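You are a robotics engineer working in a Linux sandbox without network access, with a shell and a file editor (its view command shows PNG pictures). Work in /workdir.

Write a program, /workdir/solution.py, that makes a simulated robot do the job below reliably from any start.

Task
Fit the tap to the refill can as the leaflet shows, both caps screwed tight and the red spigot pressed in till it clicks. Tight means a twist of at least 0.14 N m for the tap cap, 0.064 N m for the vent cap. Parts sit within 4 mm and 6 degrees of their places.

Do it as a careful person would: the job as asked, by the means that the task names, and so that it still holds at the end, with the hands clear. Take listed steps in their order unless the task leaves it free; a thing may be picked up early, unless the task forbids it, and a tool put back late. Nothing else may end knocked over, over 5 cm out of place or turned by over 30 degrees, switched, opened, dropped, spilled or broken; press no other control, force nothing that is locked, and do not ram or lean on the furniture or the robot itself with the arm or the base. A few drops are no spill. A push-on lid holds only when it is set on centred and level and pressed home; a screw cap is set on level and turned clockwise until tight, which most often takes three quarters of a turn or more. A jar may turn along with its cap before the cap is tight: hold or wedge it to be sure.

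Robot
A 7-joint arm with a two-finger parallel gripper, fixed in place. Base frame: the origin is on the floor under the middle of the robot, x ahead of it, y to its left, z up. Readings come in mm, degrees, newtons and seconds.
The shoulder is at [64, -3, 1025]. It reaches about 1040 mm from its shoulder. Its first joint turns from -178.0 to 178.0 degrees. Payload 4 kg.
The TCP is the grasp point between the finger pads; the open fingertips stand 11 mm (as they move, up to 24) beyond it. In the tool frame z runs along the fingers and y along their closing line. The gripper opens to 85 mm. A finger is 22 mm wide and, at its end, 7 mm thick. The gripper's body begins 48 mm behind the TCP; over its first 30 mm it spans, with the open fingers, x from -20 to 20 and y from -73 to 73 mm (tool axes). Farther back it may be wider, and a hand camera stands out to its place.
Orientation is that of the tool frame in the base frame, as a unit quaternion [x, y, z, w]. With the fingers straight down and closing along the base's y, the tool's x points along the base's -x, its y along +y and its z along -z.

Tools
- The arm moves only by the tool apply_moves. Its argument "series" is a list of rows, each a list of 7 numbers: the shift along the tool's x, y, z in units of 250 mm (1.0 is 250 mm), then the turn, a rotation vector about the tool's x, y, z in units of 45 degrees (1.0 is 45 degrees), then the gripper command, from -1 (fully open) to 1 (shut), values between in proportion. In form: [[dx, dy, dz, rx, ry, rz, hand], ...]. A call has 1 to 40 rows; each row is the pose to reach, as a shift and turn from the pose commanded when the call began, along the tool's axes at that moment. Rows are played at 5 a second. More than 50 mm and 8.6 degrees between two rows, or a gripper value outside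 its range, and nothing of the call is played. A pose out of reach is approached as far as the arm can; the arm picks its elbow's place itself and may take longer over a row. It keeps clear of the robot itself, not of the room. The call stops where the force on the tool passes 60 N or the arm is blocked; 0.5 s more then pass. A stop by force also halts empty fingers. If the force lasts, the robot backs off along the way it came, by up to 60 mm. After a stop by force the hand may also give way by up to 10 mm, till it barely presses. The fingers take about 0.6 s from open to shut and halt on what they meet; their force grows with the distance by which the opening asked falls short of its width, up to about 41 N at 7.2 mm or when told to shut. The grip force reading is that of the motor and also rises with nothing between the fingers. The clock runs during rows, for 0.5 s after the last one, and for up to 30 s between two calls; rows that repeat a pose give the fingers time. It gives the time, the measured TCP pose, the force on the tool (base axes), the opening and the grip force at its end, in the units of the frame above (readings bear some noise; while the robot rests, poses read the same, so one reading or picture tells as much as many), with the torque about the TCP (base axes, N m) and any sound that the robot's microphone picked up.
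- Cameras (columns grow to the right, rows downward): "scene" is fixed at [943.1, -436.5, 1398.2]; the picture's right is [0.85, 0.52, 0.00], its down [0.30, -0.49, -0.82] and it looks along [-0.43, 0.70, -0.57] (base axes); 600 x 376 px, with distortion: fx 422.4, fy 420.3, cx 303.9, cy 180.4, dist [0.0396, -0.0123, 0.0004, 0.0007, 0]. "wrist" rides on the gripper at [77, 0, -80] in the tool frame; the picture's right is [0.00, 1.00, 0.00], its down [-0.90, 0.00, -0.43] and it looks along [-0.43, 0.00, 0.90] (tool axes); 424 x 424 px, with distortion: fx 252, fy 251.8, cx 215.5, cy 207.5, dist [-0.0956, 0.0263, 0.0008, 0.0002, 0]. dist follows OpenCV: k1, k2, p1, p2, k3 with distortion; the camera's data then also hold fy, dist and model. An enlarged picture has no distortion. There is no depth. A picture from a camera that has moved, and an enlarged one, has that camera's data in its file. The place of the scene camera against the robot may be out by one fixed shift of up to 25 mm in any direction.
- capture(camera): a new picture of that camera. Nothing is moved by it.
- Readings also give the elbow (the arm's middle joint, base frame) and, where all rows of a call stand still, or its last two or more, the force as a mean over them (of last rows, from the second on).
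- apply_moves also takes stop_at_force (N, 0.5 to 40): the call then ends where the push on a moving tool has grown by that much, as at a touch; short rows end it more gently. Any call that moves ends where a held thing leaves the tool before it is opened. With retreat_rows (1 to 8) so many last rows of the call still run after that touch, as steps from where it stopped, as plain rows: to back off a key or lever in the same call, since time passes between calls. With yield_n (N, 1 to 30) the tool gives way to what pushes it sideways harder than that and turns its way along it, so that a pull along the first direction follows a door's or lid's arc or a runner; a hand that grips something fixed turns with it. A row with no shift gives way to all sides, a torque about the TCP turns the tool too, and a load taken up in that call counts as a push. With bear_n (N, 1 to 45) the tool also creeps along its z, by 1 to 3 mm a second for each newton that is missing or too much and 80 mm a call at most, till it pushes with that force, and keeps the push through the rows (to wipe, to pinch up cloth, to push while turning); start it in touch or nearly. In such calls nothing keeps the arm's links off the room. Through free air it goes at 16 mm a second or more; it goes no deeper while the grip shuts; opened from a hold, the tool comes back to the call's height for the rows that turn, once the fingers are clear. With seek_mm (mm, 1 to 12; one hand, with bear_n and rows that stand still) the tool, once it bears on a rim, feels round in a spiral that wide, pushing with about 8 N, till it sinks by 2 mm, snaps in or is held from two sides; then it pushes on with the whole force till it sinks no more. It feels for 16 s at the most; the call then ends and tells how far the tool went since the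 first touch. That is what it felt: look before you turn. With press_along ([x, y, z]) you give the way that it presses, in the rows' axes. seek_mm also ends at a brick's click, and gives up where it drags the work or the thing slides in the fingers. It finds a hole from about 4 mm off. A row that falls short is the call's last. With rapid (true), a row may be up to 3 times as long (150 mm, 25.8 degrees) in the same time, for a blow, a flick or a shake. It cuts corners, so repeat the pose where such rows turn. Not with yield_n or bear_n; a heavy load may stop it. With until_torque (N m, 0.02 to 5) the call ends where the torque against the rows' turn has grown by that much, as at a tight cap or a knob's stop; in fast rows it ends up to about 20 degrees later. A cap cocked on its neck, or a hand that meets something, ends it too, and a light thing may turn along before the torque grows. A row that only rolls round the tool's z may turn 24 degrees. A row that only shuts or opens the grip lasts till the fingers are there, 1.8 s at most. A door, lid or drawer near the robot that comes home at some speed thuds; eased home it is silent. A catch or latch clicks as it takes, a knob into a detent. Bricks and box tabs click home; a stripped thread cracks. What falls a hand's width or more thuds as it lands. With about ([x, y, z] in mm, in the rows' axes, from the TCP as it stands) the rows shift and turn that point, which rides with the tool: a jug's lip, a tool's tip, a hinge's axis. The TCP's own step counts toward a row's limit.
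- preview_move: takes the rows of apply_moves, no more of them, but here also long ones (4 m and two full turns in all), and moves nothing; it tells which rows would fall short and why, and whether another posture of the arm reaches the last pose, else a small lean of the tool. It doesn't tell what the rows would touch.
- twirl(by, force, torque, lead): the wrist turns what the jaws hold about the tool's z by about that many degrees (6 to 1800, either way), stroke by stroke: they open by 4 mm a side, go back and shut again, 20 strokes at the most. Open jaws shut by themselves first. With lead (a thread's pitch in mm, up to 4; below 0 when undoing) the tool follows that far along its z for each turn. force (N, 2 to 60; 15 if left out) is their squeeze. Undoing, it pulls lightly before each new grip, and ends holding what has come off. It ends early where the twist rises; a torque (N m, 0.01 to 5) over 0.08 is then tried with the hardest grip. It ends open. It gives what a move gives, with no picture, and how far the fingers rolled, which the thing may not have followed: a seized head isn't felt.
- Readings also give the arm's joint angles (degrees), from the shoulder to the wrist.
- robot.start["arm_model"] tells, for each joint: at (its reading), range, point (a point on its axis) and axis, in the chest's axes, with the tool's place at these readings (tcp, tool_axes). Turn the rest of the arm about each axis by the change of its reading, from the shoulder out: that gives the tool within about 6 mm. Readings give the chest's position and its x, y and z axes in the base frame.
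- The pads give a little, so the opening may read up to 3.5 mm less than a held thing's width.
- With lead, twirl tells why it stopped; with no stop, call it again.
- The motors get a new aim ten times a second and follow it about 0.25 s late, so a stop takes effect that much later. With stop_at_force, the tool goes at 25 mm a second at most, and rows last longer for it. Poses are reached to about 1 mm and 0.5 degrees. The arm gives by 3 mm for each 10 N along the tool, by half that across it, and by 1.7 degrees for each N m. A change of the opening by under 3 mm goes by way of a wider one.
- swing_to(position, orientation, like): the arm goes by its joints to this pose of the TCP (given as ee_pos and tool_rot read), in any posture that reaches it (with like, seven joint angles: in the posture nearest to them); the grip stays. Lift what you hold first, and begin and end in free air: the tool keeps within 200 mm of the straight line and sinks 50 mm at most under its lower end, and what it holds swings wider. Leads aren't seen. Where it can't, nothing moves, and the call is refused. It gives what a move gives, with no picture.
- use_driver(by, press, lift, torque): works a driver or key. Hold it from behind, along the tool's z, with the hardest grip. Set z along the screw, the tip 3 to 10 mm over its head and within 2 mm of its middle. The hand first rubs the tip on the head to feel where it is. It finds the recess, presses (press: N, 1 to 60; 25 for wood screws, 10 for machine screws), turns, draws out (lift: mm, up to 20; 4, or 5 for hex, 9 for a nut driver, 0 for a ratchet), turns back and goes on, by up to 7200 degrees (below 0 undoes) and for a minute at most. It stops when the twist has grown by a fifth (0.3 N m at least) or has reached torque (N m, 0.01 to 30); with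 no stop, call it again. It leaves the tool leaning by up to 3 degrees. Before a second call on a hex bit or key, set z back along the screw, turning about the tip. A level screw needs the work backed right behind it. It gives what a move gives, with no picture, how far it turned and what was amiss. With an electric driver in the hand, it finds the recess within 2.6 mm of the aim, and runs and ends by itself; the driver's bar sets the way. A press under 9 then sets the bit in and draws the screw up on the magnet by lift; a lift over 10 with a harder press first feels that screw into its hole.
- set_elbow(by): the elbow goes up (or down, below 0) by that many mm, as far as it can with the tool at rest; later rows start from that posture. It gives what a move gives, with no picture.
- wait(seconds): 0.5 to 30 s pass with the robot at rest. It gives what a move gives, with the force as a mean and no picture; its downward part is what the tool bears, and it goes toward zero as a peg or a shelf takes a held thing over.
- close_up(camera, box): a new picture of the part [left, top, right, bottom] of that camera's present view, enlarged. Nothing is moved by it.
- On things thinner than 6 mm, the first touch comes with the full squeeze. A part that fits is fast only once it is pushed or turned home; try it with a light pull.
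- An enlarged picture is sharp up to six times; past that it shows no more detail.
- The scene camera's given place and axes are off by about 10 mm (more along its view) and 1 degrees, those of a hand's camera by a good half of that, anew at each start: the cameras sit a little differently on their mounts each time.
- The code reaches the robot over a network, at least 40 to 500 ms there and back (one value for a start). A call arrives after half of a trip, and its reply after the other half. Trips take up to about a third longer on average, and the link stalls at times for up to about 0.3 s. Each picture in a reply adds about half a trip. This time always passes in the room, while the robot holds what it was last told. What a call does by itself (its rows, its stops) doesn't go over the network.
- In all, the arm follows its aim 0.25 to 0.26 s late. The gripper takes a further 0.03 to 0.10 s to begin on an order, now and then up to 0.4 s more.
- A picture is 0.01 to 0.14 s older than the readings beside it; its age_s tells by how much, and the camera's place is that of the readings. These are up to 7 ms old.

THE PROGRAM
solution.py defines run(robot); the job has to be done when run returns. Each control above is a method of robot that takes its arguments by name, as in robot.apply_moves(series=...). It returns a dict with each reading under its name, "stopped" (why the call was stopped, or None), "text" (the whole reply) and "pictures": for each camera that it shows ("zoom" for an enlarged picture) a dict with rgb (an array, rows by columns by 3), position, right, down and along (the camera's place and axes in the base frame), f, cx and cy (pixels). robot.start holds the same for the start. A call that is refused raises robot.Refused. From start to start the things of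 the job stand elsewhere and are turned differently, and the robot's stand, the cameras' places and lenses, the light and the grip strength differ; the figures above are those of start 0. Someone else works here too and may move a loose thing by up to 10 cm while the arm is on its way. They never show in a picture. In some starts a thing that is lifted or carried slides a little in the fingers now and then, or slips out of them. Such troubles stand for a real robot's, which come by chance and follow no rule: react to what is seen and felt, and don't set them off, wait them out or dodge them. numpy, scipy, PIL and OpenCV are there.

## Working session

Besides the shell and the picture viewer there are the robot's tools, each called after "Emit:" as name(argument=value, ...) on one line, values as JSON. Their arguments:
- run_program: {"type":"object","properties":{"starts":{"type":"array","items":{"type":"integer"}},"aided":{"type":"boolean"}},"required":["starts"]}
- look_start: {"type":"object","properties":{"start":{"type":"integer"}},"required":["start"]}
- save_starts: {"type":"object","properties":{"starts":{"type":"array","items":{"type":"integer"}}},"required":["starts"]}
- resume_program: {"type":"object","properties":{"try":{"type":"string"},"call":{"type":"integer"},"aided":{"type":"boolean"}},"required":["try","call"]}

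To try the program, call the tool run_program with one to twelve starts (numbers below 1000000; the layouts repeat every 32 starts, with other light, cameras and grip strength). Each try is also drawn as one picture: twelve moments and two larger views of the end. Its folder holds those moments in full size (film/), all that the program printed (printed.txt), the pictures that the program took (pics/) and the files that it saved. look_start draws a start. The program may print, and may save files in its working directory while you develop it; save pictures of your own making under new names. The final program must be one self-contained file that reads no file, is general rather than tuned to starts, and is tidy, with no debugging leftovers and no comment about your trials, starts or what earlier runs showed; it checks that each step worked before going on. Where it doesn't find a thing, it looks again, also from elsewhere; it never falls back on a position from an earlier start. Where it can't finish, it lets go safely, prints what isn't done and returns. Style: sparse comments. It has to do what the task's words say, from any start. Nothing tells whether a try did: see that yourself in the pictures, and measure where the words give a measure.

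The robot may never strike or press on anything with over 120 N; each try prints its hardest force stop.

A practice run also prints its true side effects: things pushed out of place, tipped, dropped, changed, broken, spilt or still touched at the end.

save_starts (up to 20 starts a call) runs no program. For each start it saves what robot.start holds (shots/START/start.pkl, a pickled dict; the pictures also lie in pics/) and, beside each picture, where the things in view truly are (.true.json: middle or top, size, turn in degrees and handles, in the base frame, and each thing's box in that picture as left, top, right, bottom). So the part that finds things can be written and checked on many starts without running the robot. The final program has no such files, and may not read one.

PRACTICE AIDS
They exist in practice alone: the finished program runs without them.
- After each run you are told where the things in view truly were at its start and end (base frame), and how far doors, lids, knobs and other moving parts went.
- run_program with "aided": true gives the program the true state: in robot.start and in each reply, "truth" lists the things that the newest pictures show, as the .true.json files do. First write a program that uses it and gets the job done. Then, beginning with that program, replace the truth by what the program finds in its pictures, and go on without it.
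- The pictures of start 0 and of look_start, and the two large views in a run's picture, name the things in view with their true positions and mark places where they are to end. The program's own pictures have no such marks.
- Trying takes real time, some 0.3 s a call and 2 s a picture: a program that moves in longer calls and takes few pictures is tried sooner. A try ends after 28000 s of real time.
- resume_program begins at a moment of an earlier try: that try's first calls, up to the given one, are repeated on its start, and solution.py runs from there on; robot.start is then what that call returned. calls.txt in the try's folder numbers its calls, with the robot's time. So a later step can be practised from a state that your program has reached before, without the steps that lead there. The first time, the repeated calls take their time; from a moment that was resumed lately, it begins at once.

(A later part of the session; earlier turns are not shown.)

```bash
cd /workdir && cat build.sh && wc -l src/* && cat src/05_dev.py src/10_vision.py
```

```text
#!/bin/bash
cd /workdir; cat src/05_dev.py src/[1-8]*.py ${1:-src/90_run.py} > solution.py; python3 -m py_compile solution.py
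   43 src/05_dev.py
  351 src/10_vision.py
   53 src/20_models.py
  213 src/30_arm.py
  102 src/40_eyes.py
  230 src/50_find.py
  287 src/60_job.py
  157 src/70_fit.py
 1436 total
import pickle as _pickle, sys as _sys, time as _time, numpy as _np
_np.set_printoptions(precision=2,suppress=True,linewidth=220)
_LOG=[]; _OUT=open('notes.txt','w'); _T=[0.0]; _TR=open('trace.txt','w')
def note(*a):
    print(f'[{_T[0]:.0f}]',*a,file=_OUT,flush=True)
def trace(arm):
    r=arm.reply; _T[0]=r['time']
    extra={k:v for k,v in r.items() if not k.startswith('stopped') and k not in('time','ee_pos','tool_rot','ft_force','ft_torque','gripper_width','gripper_force','joint angles','stopped','text','pictures','elbow','chest position','chest axes','truth','arm_model',"joints allow a turn about the tool's z of",'mean force','stops so far')}
    who=[];f=_sys._getframe(2)
    while f and len(who)<3: who.append(f.f_code.co_name);f=f.f_back
    print(r['time'],'<'.join(who),'p',r['ee_pos'],'yaw %.1f lean %.1f'%(heading(-arm.pose.R[:,0]),180-arm.pose.tilt),'F',r.get('mean force',r['ft_force']),'T',r['ft_torque'],'w',r['gripper_width'],r['gripper_force'],'q',[round(q) for q in r['joint angles']],(r['stopped'] or '')[:70],extra or '',file=_TR,flush=True)
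    if who[0]=='travel': extra=''
    if r['stopped'] and 'as much as was asked' not in r['stopped'] or extra: note('!!',who[1:],(r['stopped'] or '')[:90],str(extra or '')[:200])
def keep(name,view):
    _LOG.append([name,view,[],_T[0]])
def mark(views,model,pose):
    for l in _LOG[-12:]:
        if any(l[1] is v for v in views): l[2].append((model,pose))
def dump():
    out=[]
    for name,v,marks,t in _LOG:
        dots=[v.project(p(m.edges(p,v,5,True)[0])) for m,p in marks]
        out.append(dict(name=name,t=t,rgb=v.rgb,f=v.f,centre=v.centre,pose=(v.pose.p,v.pose.R),given=(v.given.p,v.given.R),blind=_np.packbits(v.blind),dots=dots,marks=[(getattr(m,'name','can' if m is CAN else 'flange'),p.p,p.R) for m,p in marks]))
    _pickle.dump(out,open('views.pkl','wb'))
class Counted:
    def __init__(s,robot): s._r=robot; s.n=0; s.start=robot.start; s.Refused=robot.Refused
    def __getattr__(s,k):
        def f(**a):
            s.n+=1; return getattr(s._r,k)(**a)
        return f
def save(job,name):
    class P(_pickle.Pickler):
        def persistent_id(s,o):
            if o is job.robot: return 'robot'
            for k in ('CAN','STRAINER','RING','CAP','SPIGOT','VENT','BOARD','FLANGE'):
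                if o is globals()[k]: return k
            if isinstance(o,type) and o.__name__ in ('Job','Bench','Arm','Eyes','Room','Pose','Model','Solid','View','Plan','Part'): return o.__name__
    with open(name+'.pkl','wb') as f: P(f).dump(job)
    note('SAVED',name,'call',job.robot.n)
def load(robot,path):
    class U(_pickle.Unpickler):
        def persistent_load(s,k): return robot if k=='robot' else globals()[k]
    return U(open(path,'rb')).load()
"""Fits the tap to the refill can: strainer, sealing ring, tap cap, spigot, vent cap."""
import itertools

import cv2
import numpy as np
from scipy.optimize import least_squares
from scipy.spatial import ConvexHull, cKDTree
from scipy.spatial.transform import Rotation as Rot

X, Y, Z = np.eye(3)


class Trouble(Exception):
    """A step that cannot be finished."""


# ---------------------------------------------------------------- geometry

def unit(v):
    return v / np.linalg.norm(v)


def turn(axis, degrees):
    return Rot.from_rotvec(unit(axis) * degrees, degrees=True).as_matrix()


def angle(a, b):
    return np.degrees(np.arctan2(np.linalg.norm(np.cross(a, b)), a @ b))


def heading(v):
    return np.degrees(np.arctan2(v[1], v[0]))


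def wrap(degrees, period=360):
    return (degrees + period / 2) % period - period / 2


def shortest_turn(a, b):
    axis = np.cross(a, b)
    if np.linalg.norm(axis) < 1e-8:
        axis = np.cross(a, X if abs(a[0]) < 0.9 else Y)
    return turn(axis, angle(a, b))


class Pose:
    def __init__(self, p=(0, 0, 0), R=np.eye(3)):
        self.p, self.R = np.array(p, float), np.array(R, float)

    def __call__(self, points):
        return np.asarray(points, float) @ self.R.T + self.p

    def __matmul__(self, other):
        return Pose(self(other.p), self.R @ other.R)

    def local(self, points):
        return (np.asarray(points, float) - self.p) @ self.R

    def inv(self):
        return Pose(-self.p @ self.R, self.R.T)

    def shifted(self, by):
        return Pose(self.p + by, self.R)

    def turned(self, R, about=None):
        about = self.p if about is None else about
        return Pose(about + R @ (self.p - about), R @ self.R)

    @property
    def axis(self):
        return self.R[:, 2]

    @property
    def tilt(self):
        return angle(self.axis, Z)

    @property
    def yaw(self):
        return heading(shortest_turn(self.axis, Z) @ self.R[:, 0])


def circle(r, z, x=0.0, n=48):
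    a = np.arange(n) * 2 * np.pi / n
    return np.c_[x + r * np.cos(a), r * np.sin(a), np.full(n, float(z))]


def lathe(*profile, x=0.0):
    return np.vstack([circle(r, z, x) for r, z in profile])


def rounded(corners, r):
    ball = np.vstack([circle(np.cos(e), np.sin(e), n=16) for e in np.radians(np.arange(-90, 91, 22.5))])
    return (np.array(corners, float)[:, None] + r * ball).reshape(-1, 3)


def box(xs, ys, zs):
    return np.array(list(itertools.product(xs, ys, zs)), float)


class Solid:
    """A convex body."""
    SIDES = np.vstack([circle(1, 0, n=16), circle(0.5 ** 0.5, 0.5 ** 0.5, n=8), circle(0.5 ** 0.5, -0.5 ** 0.5, n=8), Z, -Z])

    def __init__(self, points):
        hull = ConvexHull(points)
        self.points = points[hull.vertices]
        self.planes = np.unique(hull.equations.round(5), axis=0)
        self.extent = (self.points @ self.SIDES.T).max(0)

    def gap(self, points):
        return (points @ self.SIDES.T - self.extent).max(-1)

    def entry(self, eye, points):
        """How far before each point the ray from the eye enters the body; nan where it misses."""
        rays = points - eye
        length = np.linalg.norm(rays, axis=1)
        slope = (rays / length[:, None]) @ self.planes[:, :3].T
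        slope[np.abs(slope) < 1e-9] = 1e-9
        t = -(self.planes[:, :3] @ eye + self.planes[:, 3]) / slope
        enter = np.where(slope < 0, t, -np.inf).max(1)
        leave = np.where(slope > 0, t, np.inf).min(1)
        return np.where((enter < leave - 0.3) & (leave > 0), length - enter, np.nan)


class Model:
    """A thing made of convex bodies, with the rims that show as edges on it."""

    def __init__(self, colour, bodies, rims=(), hole=None):
        self.colour, self.hole = colour, hole
        self.solids = [Solid(b) for b in bodies]
        self.rims = list(rims)
        self.points = np.vstack([s.points for s in self.solids])
        self.radius = np.ptp(self.points, axis=0).max() / 2
        self.middle = Z * (self.points[:, 2].min() + self.points[:, 2].max()) / 2

    def outlines(self, pose, view):
        for solid in self.solids:
            uv = view.project(pose(solid.points))
            order = cv2.convexHull(uv.astype(np.float32), returnPoints=False)[:, 0]
            yield solid.points[order], uv[order]

    def mask(self, pose, view):
        mask = np.zeros(view.rgb.shape[:2], np.uint8)
        patches = [(uv, 1) for _, uv in self.outlines(pose, view)]
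        if self.hole is not None:
            patches.append((view.project(pose(self.hole)), 0))
        for uv, value in patches:
            cv2.fillConvexPoly(mask, np.round(np.clip(uv, -9000, 9000) * 8).astype(np.int32), value, shift=3)
        return mask > 0

    def edges(self, pose, view, spacing, rims):
        """Visible edge samples: model points, outward picture normals, and whether on the silhouette."""
        loops = list(self.outlines(pose, view))
        if rims:
            loops += [(rim, view.project(pose(rim))) for rim in self.rims]
        points, normals, owner = [], [], []
        for k, (loop, uv) in enumerate(loops):
            step = np.roll(uv, -1, 0) - uv
            length = np.linalg.norm(step, axis=1) + 1e-9
            run = np.r_[0, np.cumsum(length)]
            at = np.arange(0, run[-1], max(spacing, run[-1] / 150))
            i = np.searchsorted(run, at, "right") - 1
            t = ((at - run[i]) / length[i])[:, None]
            points.append(loop[i] * (1 - t) + loop[(i + 1) % len(loop)] * t)
            normals.append(step[i] @ [[0, -1], [1, 0]] / length[i, None])
            owner.append(np.full(len(i), k))
        points, normals, owner = np.vstack(points), np.vstack(normals), np.concatenate(owner)
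        eye = pose.local(view.pose.p)
        hidden, outer = np.zeros(len(points), bool), owner < len(self.solids)
        for k, solid in enumerate(self.solids):
            depth = np.where(owner == k, np.nan, solid.entry(eye, points))
            hidden |= depth > 0.6
            outer &= np.isnan(depth)
        keep = ~hidden if rims else outer
        return points[keep], normals[keep], outer[keep]


# ---------------------------------------------------------------- pictures

def ramp(value, low, high):
    return np.clip((value - low) / (high - low), 0, 1)


class View:
    """A pinhole picture with its camera's pose; blind marks pixels that tell nothing."""

    def __init__(self, picture):
        self.rgb, self.f = picture["rgb"], picture["f"]
        self.centre = np.array([picture["cx"], picture["cy"]]) - 0.5
        axes = np.array([picture["right"], picture["down"], picture["along"]]).T
        self.pose = self.given = Pose(picture["position"], Rot.from_matrix(axes).as_matrix())
        self.smooth = cv2.GaussianBlur(self.rgb.astype(np.float32), (0, 0), 0.9)
        self.blind = np.zeros(self.rgb.shape[:2], bool)
        self.shades = {}

    def project(self, points):
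        v = self.pose.local(points)
        return self.f * v[..., :2] / np.maximum(v[..., 2:], 1.0) + self.centre

    def rays(self, uv):
        uv = np.asarray(uv, float)
        return np.concatenate([(uv - self.centre) / self.f, np.ones_like(uv[..., :1])], -1)

    def scale(self, point):
        """Pixels for each mm at that point."""
        return self.f / max(self.pose.local(point)[2], 20.0)

    def sample(self, image, uv, outside=0.0):
        uv = np.asarray(uv, np.float32)
        return cv2.remap(image, uv[..., 0], uv[..., 1], cv2.INTER_LINEAR,
                         borderMode=cv2.BORDER_CONSTANT, borderValue=(outside,) * 3)

    def sees(self, uv):
        return self.sample(self.blind.astype(np.float32), uv, 1.0) < 0.01

    def shade(self, colour):
        """How much each pixel looks like that colour, 0 to 1."""
        if colour not in self.shades:
            r, g, b = np.moveaxis(self.smooth + 4, 2, 0)
            grey = ramp(b / r, 0.66, 0.80) * ramp(r / b, 0.66, 0.8) * ramp(r / g, 0.75, 0.88)
            self.shades[colour] = {
                "blue": lambda: ramp(b / r, 1.2, 1.7) * ramp(b / g, 1.15, 1.4),
                "red": lambda: ramp(r / np.maximum(g, b), 1.8, 2.5),
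                "yellow": lambda: ramp(b / g, 0.52, 0.40) * ramp(g / r, 0.55, 0.66) * ramp(g / r, 1.1, 0.98),
                "green": lambda: ramp(g / r, 1.3, 1.7) * ramp(g / b, 1.1, 1.3),
                "wood": lambda: ramp(b / r, 0.76, 0.68) * ramp(g / r, 0.92, 0.86) * ramp(g / r, 0.5, 0.58),
                "white": lambda: grey * ramp(g, 25, 50),
                "black": lambda: ramp(b / r, 0.45, 0.65) * ramp(np.maximum(r, b) / np.median(r[~self.blind]), 0.85, 0.6),
            }[colour]().astype(np.float32)
        return self.shades[colour]


def match(model, pose, view, reach, by_colour):
    """Finds, for each edge sample, how far along its normal the picture shows that edge."""
    scale = view.scale(pose(model.middle))
    points, normals, outer = model.edges(pose, view, 14 if by_colour else 7, not by_colour)
    if not len(points):
        return None
    uv = view.project(pose(points))
    half = max(reach * scale, 2.5)
    n = int(min(np.ceil(half), 14))
    offsets = np.arange(-n - 1, n + 2) * half / n
    lines = uv[:, None] + normals[:, None] * offsets[:, None]
    seen = view.sees(lines).all(1)
    if by_colour:
        odds = view.sample(view.shade(model.colour), lines) - 0.5
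        gain = np.cumsum(odds, 1) - odds / 2
        value = gain[:, 1:-1] - 0.08 * np.abs(np.arange(-n, n + 1))
        best = value.argmax(1)
        strength = np.where(best == 2 * n, 0.15, np.where(best == 0, 0.4, 1.0))
        shift = offsets[1:-1][best]
    else:
        along = normals[:, None] @ [[0, 1], [-1, 0]]
        colours = sum(view.sample(view.smooth, lines + along * k) for k in (-2, 0, 2)) / 3
        slope = np.linalg.norm(np.gradient(np.sqrt(colours + 8), axis=1), axis=2) * n / half
        inner = slope[:, 1:-1]
        peak = (inner >= slope[:, :-2]) & (inner >= slope[:, 2:])
        best = (np.sqrt(inner) * peak * np.exp(-(offsets[1:-1] / half) ** 2)).argmax(1)
        rows = np.arange(len(best))
        a, b, c = (slope[rows, best + k] for k in range(3))
        shift = offsets[1:-1][best] + np.clip((a - c) / (2 * np.minimum(a - 2 * b + c, -1e-6)), -1, 1) * half / n
        strength = ramp(b, 0.04, 0.25) * peak[rows, best]
    return dict(view=view, points=points[seen], normals=normals[seen], outer=outer[seen], scale=scale,
                target=(uv + normals * shift[:, None])[seen], miss=shift[seen] / scale, strength=strength[seen])


ANY, UPRIGHT, SLIDE = np.eye(6), np.eye(6)[[0, 1, 2, 5]], np.eye(6)[:3]
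COARSE = [(r, True) for r in (12, 12, 12, 8, 8, 6, 6, 4, 4, 3)]
FINE = [(r, False) for r in (2.5, 2, 1.5, 1, 1, 0.7, 0.7)]


def fit(model, pose, views, stages, free=ANY):
    """Moves the pose, along the free rows of shift and turn, till its edges lie on the pictures' edges."""
    for reach, by_colour in stages:
        found = [m for m in (match(model, pose, v, reach, by_colour) for v in views) if m and len(m["miss"])]
        if not found:
            break
        middle, slopes = pose(model.middle), []
        for m in found:
            view, world = m["view"], pose(m["points"])
            v = view.pose.local(world)
            pull = np.c_[m["normals"], -(m["normals"] * v[:, :2]).sum(1) / v[:, 2]] * view.f / v[:, 2:]
            pull = pull @ view.pose.R.T / m["scale"]
            slopes.append(np.c_[pull, np.cross(world - middle, pull) / model.radius] @ free.T)
        J = np.vstack(slopes)
        miss, strength = (np.concatenate([m[k] for m in found]) for k in ("miss", "strength"))
        step = np.zeros(len(free))
        for width in (1.0, 0.5, 0.25):
            weight = strength / (1 + ((miss - J @ step) / (width * reach)) ** 2)
            step = np.linalg.solve(J.T @ (J * weight[:, None]) + 0.15 * np.eye(len(free)), J.T @ (weight * miss))
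        step = step @ free
        pose = pose.turned(Rot.from_rotvec(step[3:] / model.radius).as_matrix(), middle).shifted(step[:3])
    return pose


def support(model, pose, views, inner=False):
    """The share of the model's silhouette, or of all its edges, that the pictures bear out, 0 to 1."""
    hits = []
    for view in views:
        m = match(model, pose, view, 1.2, False)
        if m:
            near = np.abs(m["miss"]) < max(0.45, 1.0 / m["scale"])
            hits.append((near * ramp(m["strength"], 0, 0.4))[m["outer"] | inner])
    hits = np.concatenate(hits) if hits else []
    return float(np.mean(hits)) if len(hits) >= 10 else 0.0


def calibrate(views):
    """From features seen in several pictures: the hand camera's place against its given one, and their points."""
    sift = cv2.SIFT_create(contrastThreshold=0.02, enable_precise_upscale=True)
    features = [sift.detectAndCompute(cv2.cvtColor(v.rgb, cv2.COLOR_RGB2GRAY), (~v.blind).astype(np.uint8))
                for v in views]
    pairs = []
    for i, j in itertools.combinations(range(len(views)), 2):
        (ka, da), (kb, db) = features[i], features[j]
        if len(ka) > 1 and len(kb) > 1:
            pairs += [(i, j, *views[i].rays(ka[m.queryIdx].pt), *views[j].rays(kb[m.trainIdx].pt))
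                      for m, second in cv2.BFMatcher().knnMatch(da, db, k=2) if m.distance < 0.7 * second.distance]
    if len(pairs) < 200:
        return None, None
    pairs = np.array(pairs)
    i, j, a, b = pairs[:, 0].astype(int), pairs[:, 1].astype(int), pairs[:, 2:5], pairs[:, 5:]
    axes, eyes = np.array([v.given.R for v in views]), np.array([v.given.p for v in views])
    f = np.array([v.f for v in views])

    def mount(x):
        return Pose(x[:3], Rot.from_rotvec(x[3:] / 1000).as_matrix())

    def sights(x):
        R, eye = axes @ mount(x).R, eyes + axes @ x[:3]
        return R, eye[i], eye[j] - eye[i], np.einsum("nij,nj->ni", R[i], a), np.einsum("nij,nj->ni", R[j], b)

    def misfit(x):
        R, _, base, ra, rb = sights(x)
        la = np.einsum("nji,nj->ni", R[i], np.cross(base, rb))[:, :2] / f[i, None]
        lb = np.einsum("nji,nj->ni", R[j], np.cross(base, ra))[:, :2] / f[j, None]
        return (ra * np.cross(base, rb)).sum(1) / np.sqrt((la ** 2 + lb ** 2).sum(1) + 1e-9)

    x = np.zeros(6)
    for width in (3, 1, 0.3):
        result = least_squares(misfit, x, loss="cauchy", f_scale=width)
        x = result.x
    good = np.abs(misfit(x)) < 1
    note("CAL", len(good), good.sum(), x.round(2), (np.sqrt(np.diag(np.linalg.inv(result.jac.T @ result.jac))) * misfit(x)[good].std()).round(2))  # DEV
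    if good.sum() < 150:
        return None, None
    _, eye, base, ra, rb = sights(x)
    across = np.cross(ra, rb)
    depth = (np.cross(base, rb) * across).sum(1) / ((across ** 2).sum(1) + 1e-9)
    good &= (depth > 0) & (np.linalg.norm(across, axis=1) > 0.15)
    return mount(x), (eye + ra * depth[:, None])[good]
```

```bash
cd /workdir && cat src/20_models.py src/30_arm.py
```

```text
# ---------------------------------------------------------------- the things, in mm, each standing on its origin

class Part(Model):
    """A part to be fitted.

    The pads close on its axis at height `pinch`, across `width`, reaching down to `lowest`; `spins` are the
    directions of the closing line that suit it, and `period` is the turn after which it looks the same.
    """

    def __init__(self, name, colour, bodies, rims, seat, width, pinch, lowest, squeeze=8,
                 spins=range(0, 360, 15), period=0, hole=None):
        super().__init__(colour, bodies, rims, hole)
        self.name, self.seat, self.spins, self.period = name, Pose(seat), spins, period
        self.width, self.pinch, self.lowest, self.squeeze = width, pinch, lowest, squeeze
        self.height = self.points[:, 2].max()


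VENT_X, CAN_TOP, NECK_TOP, VENT_TOP = 95.0, 145.0, 167.0, 161.0

# The can's origin is under its big neck, x runs to its handle, and the label faces -y.
CAN = Model("yellow",
            [rounded(box((-30.2, 110.2), (-43.2, 43.2), (14.5, CAN_TOP - 14.5)), 14.5),
             lathe((23.6, CAN_TOP), (23.6, NECK_TOP)),
             lathe((8.4, CAN_TOP), (8.4, VENT_TOP), x=VENT_X),
             rounded([(125, 0, 45), (151, 0, 45), (160.7, 0, 55), (160.7, 0, 115), (151, 0, 124.5), (125, 0, 124.5)], 8.7)],
            [circle(23.6, NECK_TOP), circle(19.4, NECK_TOP), circle(8.4, VENT_TOP, VENT_X), circle(4.7, VENT_TOP, VENT_X)])

STRAINER = Part("strainer", "white",
                [lathe((13, 0), (17.5, 4), (17.5, 36.2)), lathe((23.4, 36.2), (23.4, 37.7)), lathe((16.6, 37.7), (16.6, 41))],
                [circle(23.4, 37.7), circle(16.6, 41), circle(13.7, 41)],
                seat=(0, 0, 131.5), width=46.8, pinch=37, lowest=33, squeeze=5)
FLANGE = Model("white", [solid.points for solid in STRAINER.solids[1:]], STRAINER.rims, hole=circle(13.7, 41))
RING = Part("sealing ring", "black", [lathe((23.2, 0), (23.2, 4))], [circle(17.4, 4)],
            seat=(0, 0, 169.3), width=46.4, pinch=3.5, lowest=-1.5, squeeze=5, hole=circle(17.4, 4))
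CAP = Part("tap cap", "blue",
           [lathe((28, 0), (28, 24)), lathe((13.4, 24), (13.4, 50)),
            lathe((5.7, 12.5), (5.7, 34)) @ turn(X, 90).T + 37.4 * Z],
           [circle(8.8, 50), circle(13.4, 50)],
           seat=(0, 0, 153), width=56, pinch=15, lowest=5,
           spins=[s + d for s in (0, 180) for d in range(-54, 55, 18)], period=360)
SPIGOT = Part("spigot", "red",
              [lathe((6.7, 0), (8.3, 2.8), (8.3, 23.3)), lathe((12.4, 23.3), (12.4, 26)),
               rounded(box((-15.3, 15.3), (-1.4, 1.4), (28.6, 39.8)), 2.2)],
              [], seat=(0, 0, 153 + 50 - 23.3), width=7.2, pinch=36, lowest=27.5, spins=(90, 270), period=180)
VENT = Part("vent cap", "white", [lathe((12.5, 0), (12.5, 15.4), (11, 17))], [],
            seat=(VENT_X, 0, 146), width=25, pinch=11, lowest=3)
PARTS = (STRAINER, RING, CAP, SPIGOT, VENT)

BOARD_TOP, HOLDER = 10.0, np.array([45.0, 6.0, 0])
BOARD = Model("wood", [box((-85, 85), (-100, 100), (0, BOARD_TOP)), lathe((21, 10), (21, 24)) + [-42, -60, 0],
                       lathe((14, 10), (14, 36)) + HOLDER])


# ---------------------------------------------------------------- the arm

def tip(width):
    """How far the fingertips stand beyond the TCP at that opening."""
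    return np.sqrt(57.15 ** 2 - (width / 2 - 5.85) ** 2) - 32.85


def finger_bodies(width):
    """Each finger's pad and the links behind it, in the tool frame."""
    end, half, out = tip(width), width / 2, 62 + width / 8
    for side in (1, -1):
        yield np.vstack([box((-11, 11), (half, half + 7.5), [end]), box((-11, 11), (half, half + 14), [end - 38])]) * [1, side, 1]
        yield np.vstack([box((-19, 19), (half, half + 22), [end - 38]), box((-20, 20), (0, out), (-48, -80))]) * [1, side, 1]


def hand_points(width):
    """Points over the hand's surface, in the tool frame."""
    def grid(xs, ys, zs, step):
        return box(*(np.linspace(a, b, int(np.ceil((b - a) / step)) + 1) for a, b in (xs, ys, zs)))

    end, half, out = tip(width), width / 2, 62 + width / 8
    finger = np.vstack([box((-11, 0, 11), (half, half + 7.5), [end]),
                        box((-11, 11), (half + 1, half + 10), [end - 12]),
                        box((-11, 11), (half + 1, half + 14), [end - 25]),
                        box((-19, 0, 19), (half + 2, half + 22), [end - 40]),
                        box((-16, 0, 16), [(half + 22 + out) / 2], [(end - 40 - 48) / 2]),
                        box((-20, 0, 20), (12, 30, 48, out), [-48]), box((-20, 0, 20), [out], (-64, -80))])
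    return np.vstack([finger, finger * [1, -1, 1],
                      grid((60, 98), (-16, 16), (-98, -62), 19), grid((-58, -38), (-16, 16), (-115, -75), 21),
                      grid((50, 78), (-52, 52), (-160, -128), 35), circle(38, -80, n=10),
                      *(circle(47, z, n=10) for z in (-120, -170, -220, -270)), circle(60, -320, n=10)])


class Room:
    """What the hand has to keep clear of."""

    def __init__(self):
        self.table = None
        self.things = {}
        self.clutter = None

    def gap(self, points, without=(), table=True):
        """The least distance of each set of points (the last two axes) from the room."""
        flat = points.reshape(-1, 3)
        gap = np.full(len(flat), 100.0)
        if table and self.table is not None:
            gap = np.minimum(gap, flat[:, 2] - self.table)
        for model, pose in self.things.items():
            if model not in without:
                near = np.flatnonzero(np.linalg.norm(flat - pose.p, axis=1) < np.linalg.norm(model.points, axis=1).max() + 45)
                local = pose.local(flat[near])
                for solid in model.solids:
                    gap[near] = np.minimum(gap[near], solid.gap(local))
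        if self.clutter is not None:
            gap = np.minimum(gap, self.clutter.query(flat, distance_upper_bound=45)[0] - 4)
        return gap.reshape(points.shape[:-1]).min(-1)


class Arm:
    """Moves the tool through absolute poses, with the elbow kept up."""

    def __init__(self, robot, room):
        self.robot, self.room = robot, room
        start, model = robot.start, robot.start["arm_model"]
        points = np.array(model["point"])
        self.shoulder = np.array(start["chest position"]) + [points[0, 0], points[0, 1], points[1, 2]]
        self.upper, self.fore, self.hand = (np.linalg.norm(a - b) for a, b in (
            (points[3], points[1]), (points[5], points[3]), (model["tcp"], points[5])))
        self.stretch = self.upper + self.fore - 13
        self.command = -1.0
        self.load = None
        self.heard = ""
        self.read(start)
        self.aim = self.pose

    def read(self, reply):
        self.reply = reply
        self.pose = Pose(reply["ee_pos"], Rot.from_quat(reply["tool_rot"]).as_matrix())
        self.width = reply["gripper_width"]
        self.joints = np.array(reply["joint angles"])
        self.force = np.array(reply.get("mean force", reply["ft_force"]))
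        self.torque = np.array(reply["ft_torque"])
        self.stopped = reply.get("stopped")
        self.heard += str(reply.get("heard", ""))
        trace(self)  # DEV

    def wrist(self, p, z):
        """For the elbow up: the wrist's distance from the shoulder, the forearm's direction, the sixth joint's axis."""
        w = p - self.hand * z - self.shoulder
        d = np.linalg.norm(w, axis=-1)
        bearing = np.arctan2(w[..., 1], w[..., 0])
        pitch = np.arcsin(w[..., 2] / d) - np.arccos(np.clip((self.fore ** 2 + d ** 2 - self.upper ** 2) / (2 * self.fore * d), -1, 1))
        forearm = np.stack([np.cos(bearing) * np.cos(pitch), np.sin(bearing) * np.cos(pitch), np.sin(pitch)], -1)
        hinge = np.cross(forearm, z)
        return d, forearm, hinge / (np.linalg.norm(hinge, axis=-1, keepdims=True) + 1e-9)

    def roll(self, pose):
        """The last joint's angle at that pose."""
        hinge, y = self.wrist(pose.p, pose.axis)[2], -pose.R[:, 1]
        return np.degrees(np.arctan2(np.cross(y, hinge) @ pose.axis, hinge @ y))

    def rolled(self, p, z, roll):
        y = -turn(-z, roll) @ self.wrist(p, z)[2]
        return Pose(p, np.array([np.cross(y, z), y, z]).T)

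    def reaches(self, pose, roll_limit=160):
        d, forearm, hinge = self.wrist(pose.p, pose.axis)
        return (330 < d < self.stretch and 15 < angle(forearm, pose.axis) < 112
                and np.cross(forearm, hinge)[2] > -0.3 and abs(self.roll(pose)) < roll_limit)

    def points(self, width=None):
        points = hand_points(self.width if width is None else width)
        if self.load:
            part, held = self.load
            points = np.vstack([points, held(part.points[::8])])
        return points

    def play(self, poses, about=None, **options):
        """Plays poses as rows; tells whether they ran to their end."""
        for first in range(0, len(poses), 40):
            chunk = poses[first:first + 40]
            steps = [self.aim.inv() @ pose for pose in chunk]
            rows = [[*(s.p / 250), *(Rot.from_matrix(s.R).as_rotvec(degrees=True) / 45), self.command] for s in steps]
            self.read(self.robot.apply_moves(series=np.array(rows).tolist(), **options))
            if self.stopped or "bear_n" in options or np.linalg.norm(self.pose.p - chunk[-1].p) > 14:
                self.aim = self.pose
                return not self.stopped and "bear_n" in options
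            self.aim = chunk[-1]
        return True

    def line(self, goal, step=30.0, swing=7.0, **options):
        shift = goal.p - self.aim.p
        twist = Rot.from_matrix(goal.R @ self.aim.R.T).as_rotvec(degrees=True)
        n = int(max(1, np.ceil(np.linalg.norm(shift) / step), np.ceil(np.linalg.norm(twist) / swing)))
        return self.play([Pose(self.aim.p + shift * t, Rot.from_rotvec(twist * t, degrees=True).as_matrix() @ self.aim.R)
                          for t in np.arange(1, n + 1) / n], **options)

    def settle(self, goal):
        """Goes to a pose nearby and takes out what the arm falls short of it."""
        for _ in range(4):
            self.line(goal, step=15, swing=4)
            miss, twist = self.pose.p - goal.p, Rot.from_matrix(self.pose.R @ goal.R.T).as_rotvec(degrees=True)
            askew = np.linalg.norm(twist) > 0.9
            if self.stopped or np.linalg.norm(miss) < 0.7 and not askew:
                break
            self.aim = Pose(goal.p + 0.6 * miss, Rot.from_rotvec(0.7 * twist * askew, degrees=True).as_matrix() @ goal.R)

    def preset(self, width):
        """Sets the opening that the fingers take during the next move."""
        self.command = float(np.clip(1 - width / 42.5, -1, 1))

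    def grip(self, width):
        self.preset(width)
        self.play([self.aim] * 3)

    def holds(self):
        return self.reply["gripper_force"] > 3 and self.width > 2.5

    def rest(self, seconds=0.5):
        self.read(self.robot.wait(seconds=seconds))

    def route(self, goal, level):
        """Poses up to that height of the TCP, round the shoulder and down to the goal."""
        def state(pose):
            w = pose.p - self.hand * pose.axis - self.shoulder
            return np.r_[np.hypot(w[0], w[1]), heading(w), w[2], pose.axis, self.roll(pose)]

        def raised(s):
            s = s.copy()
            s[2] = min(max(s[2], level - self.shoulder[2] - self.hand * s[5]), max(s[2], 500))
            return s

        def pose_of(s):
            radius = min(s[0], np.sqrt((self.stretch + 3) ** 2 - s[2] ** 2))
            z = unit(s[3:6])
            return self.rolled(self.shoulder + turn(Z, s[1]) @ [radius, 0, s[2]] + self.hand * z, z, s[6])

        a, b = state(self.aim), state(goal)
        if abs(a[6] - self.joints[6]) > 180:
            a[6] += 360 * np.sign(self.joints[6])
        poses = [self.aim]
        for start, end in itertools.pairwise([a, raised(a), raised(b), b]):
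            for n in range(1, 120):
                leg = [pose_of(start + (end - start) * t) for t in np.arange(1, n + 1) / n] if n % 2 or n < 6 else None
                if leg and all(np.linalg.norm(q.p - p.p) < 40 and np.trace(q.R @ p.R.T) > 1 + 2 * np.cos(np.radians(8))
                               for p, q in itertools.pairwise(poses[-1:] + leg)):
                    break
            if np.abs(end - start).max() > 1e-6:
                poses += leg
        return poses[1:] + [goal]

    def travel(self, goal):
        """Goes to the goal by the lowest way that is clear."""
        points = self.points()
        ends = self.room.gap(np.array([self.aim(points), goal(points)]))
        low, best = min(self.aim.p[2], goal.p[2]), None
        for level in low + np.arange(0, 400, 45):
            poses = self.route(goal, level)
            want = np.minimum(28, np.min([gap - 2 + 0.25 * np.linalg.norm([q.p - end.p for q in poses], axis=1)
                                          for gap, end in zip(ends, (self.aim, goal))], axis=0))
            spare = (self.room.gap(np.array([q(points) for q in poses])) - want).min()
            if best is None or spare > best[0] + 1:
                best = spare, poses
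            if spare >= 0:
                break
        note("travel", len(best[1]), round(best[0], 1), goal.p, round(self.roll(goal)))  # DEV
        done = self.play(best[1] + [goal] * 2)
        if done and abs(self.joints[2]) > 50:
            self.read(self.robot.set_elbow(by=250))
            self.aim = self.pose
        return done
```

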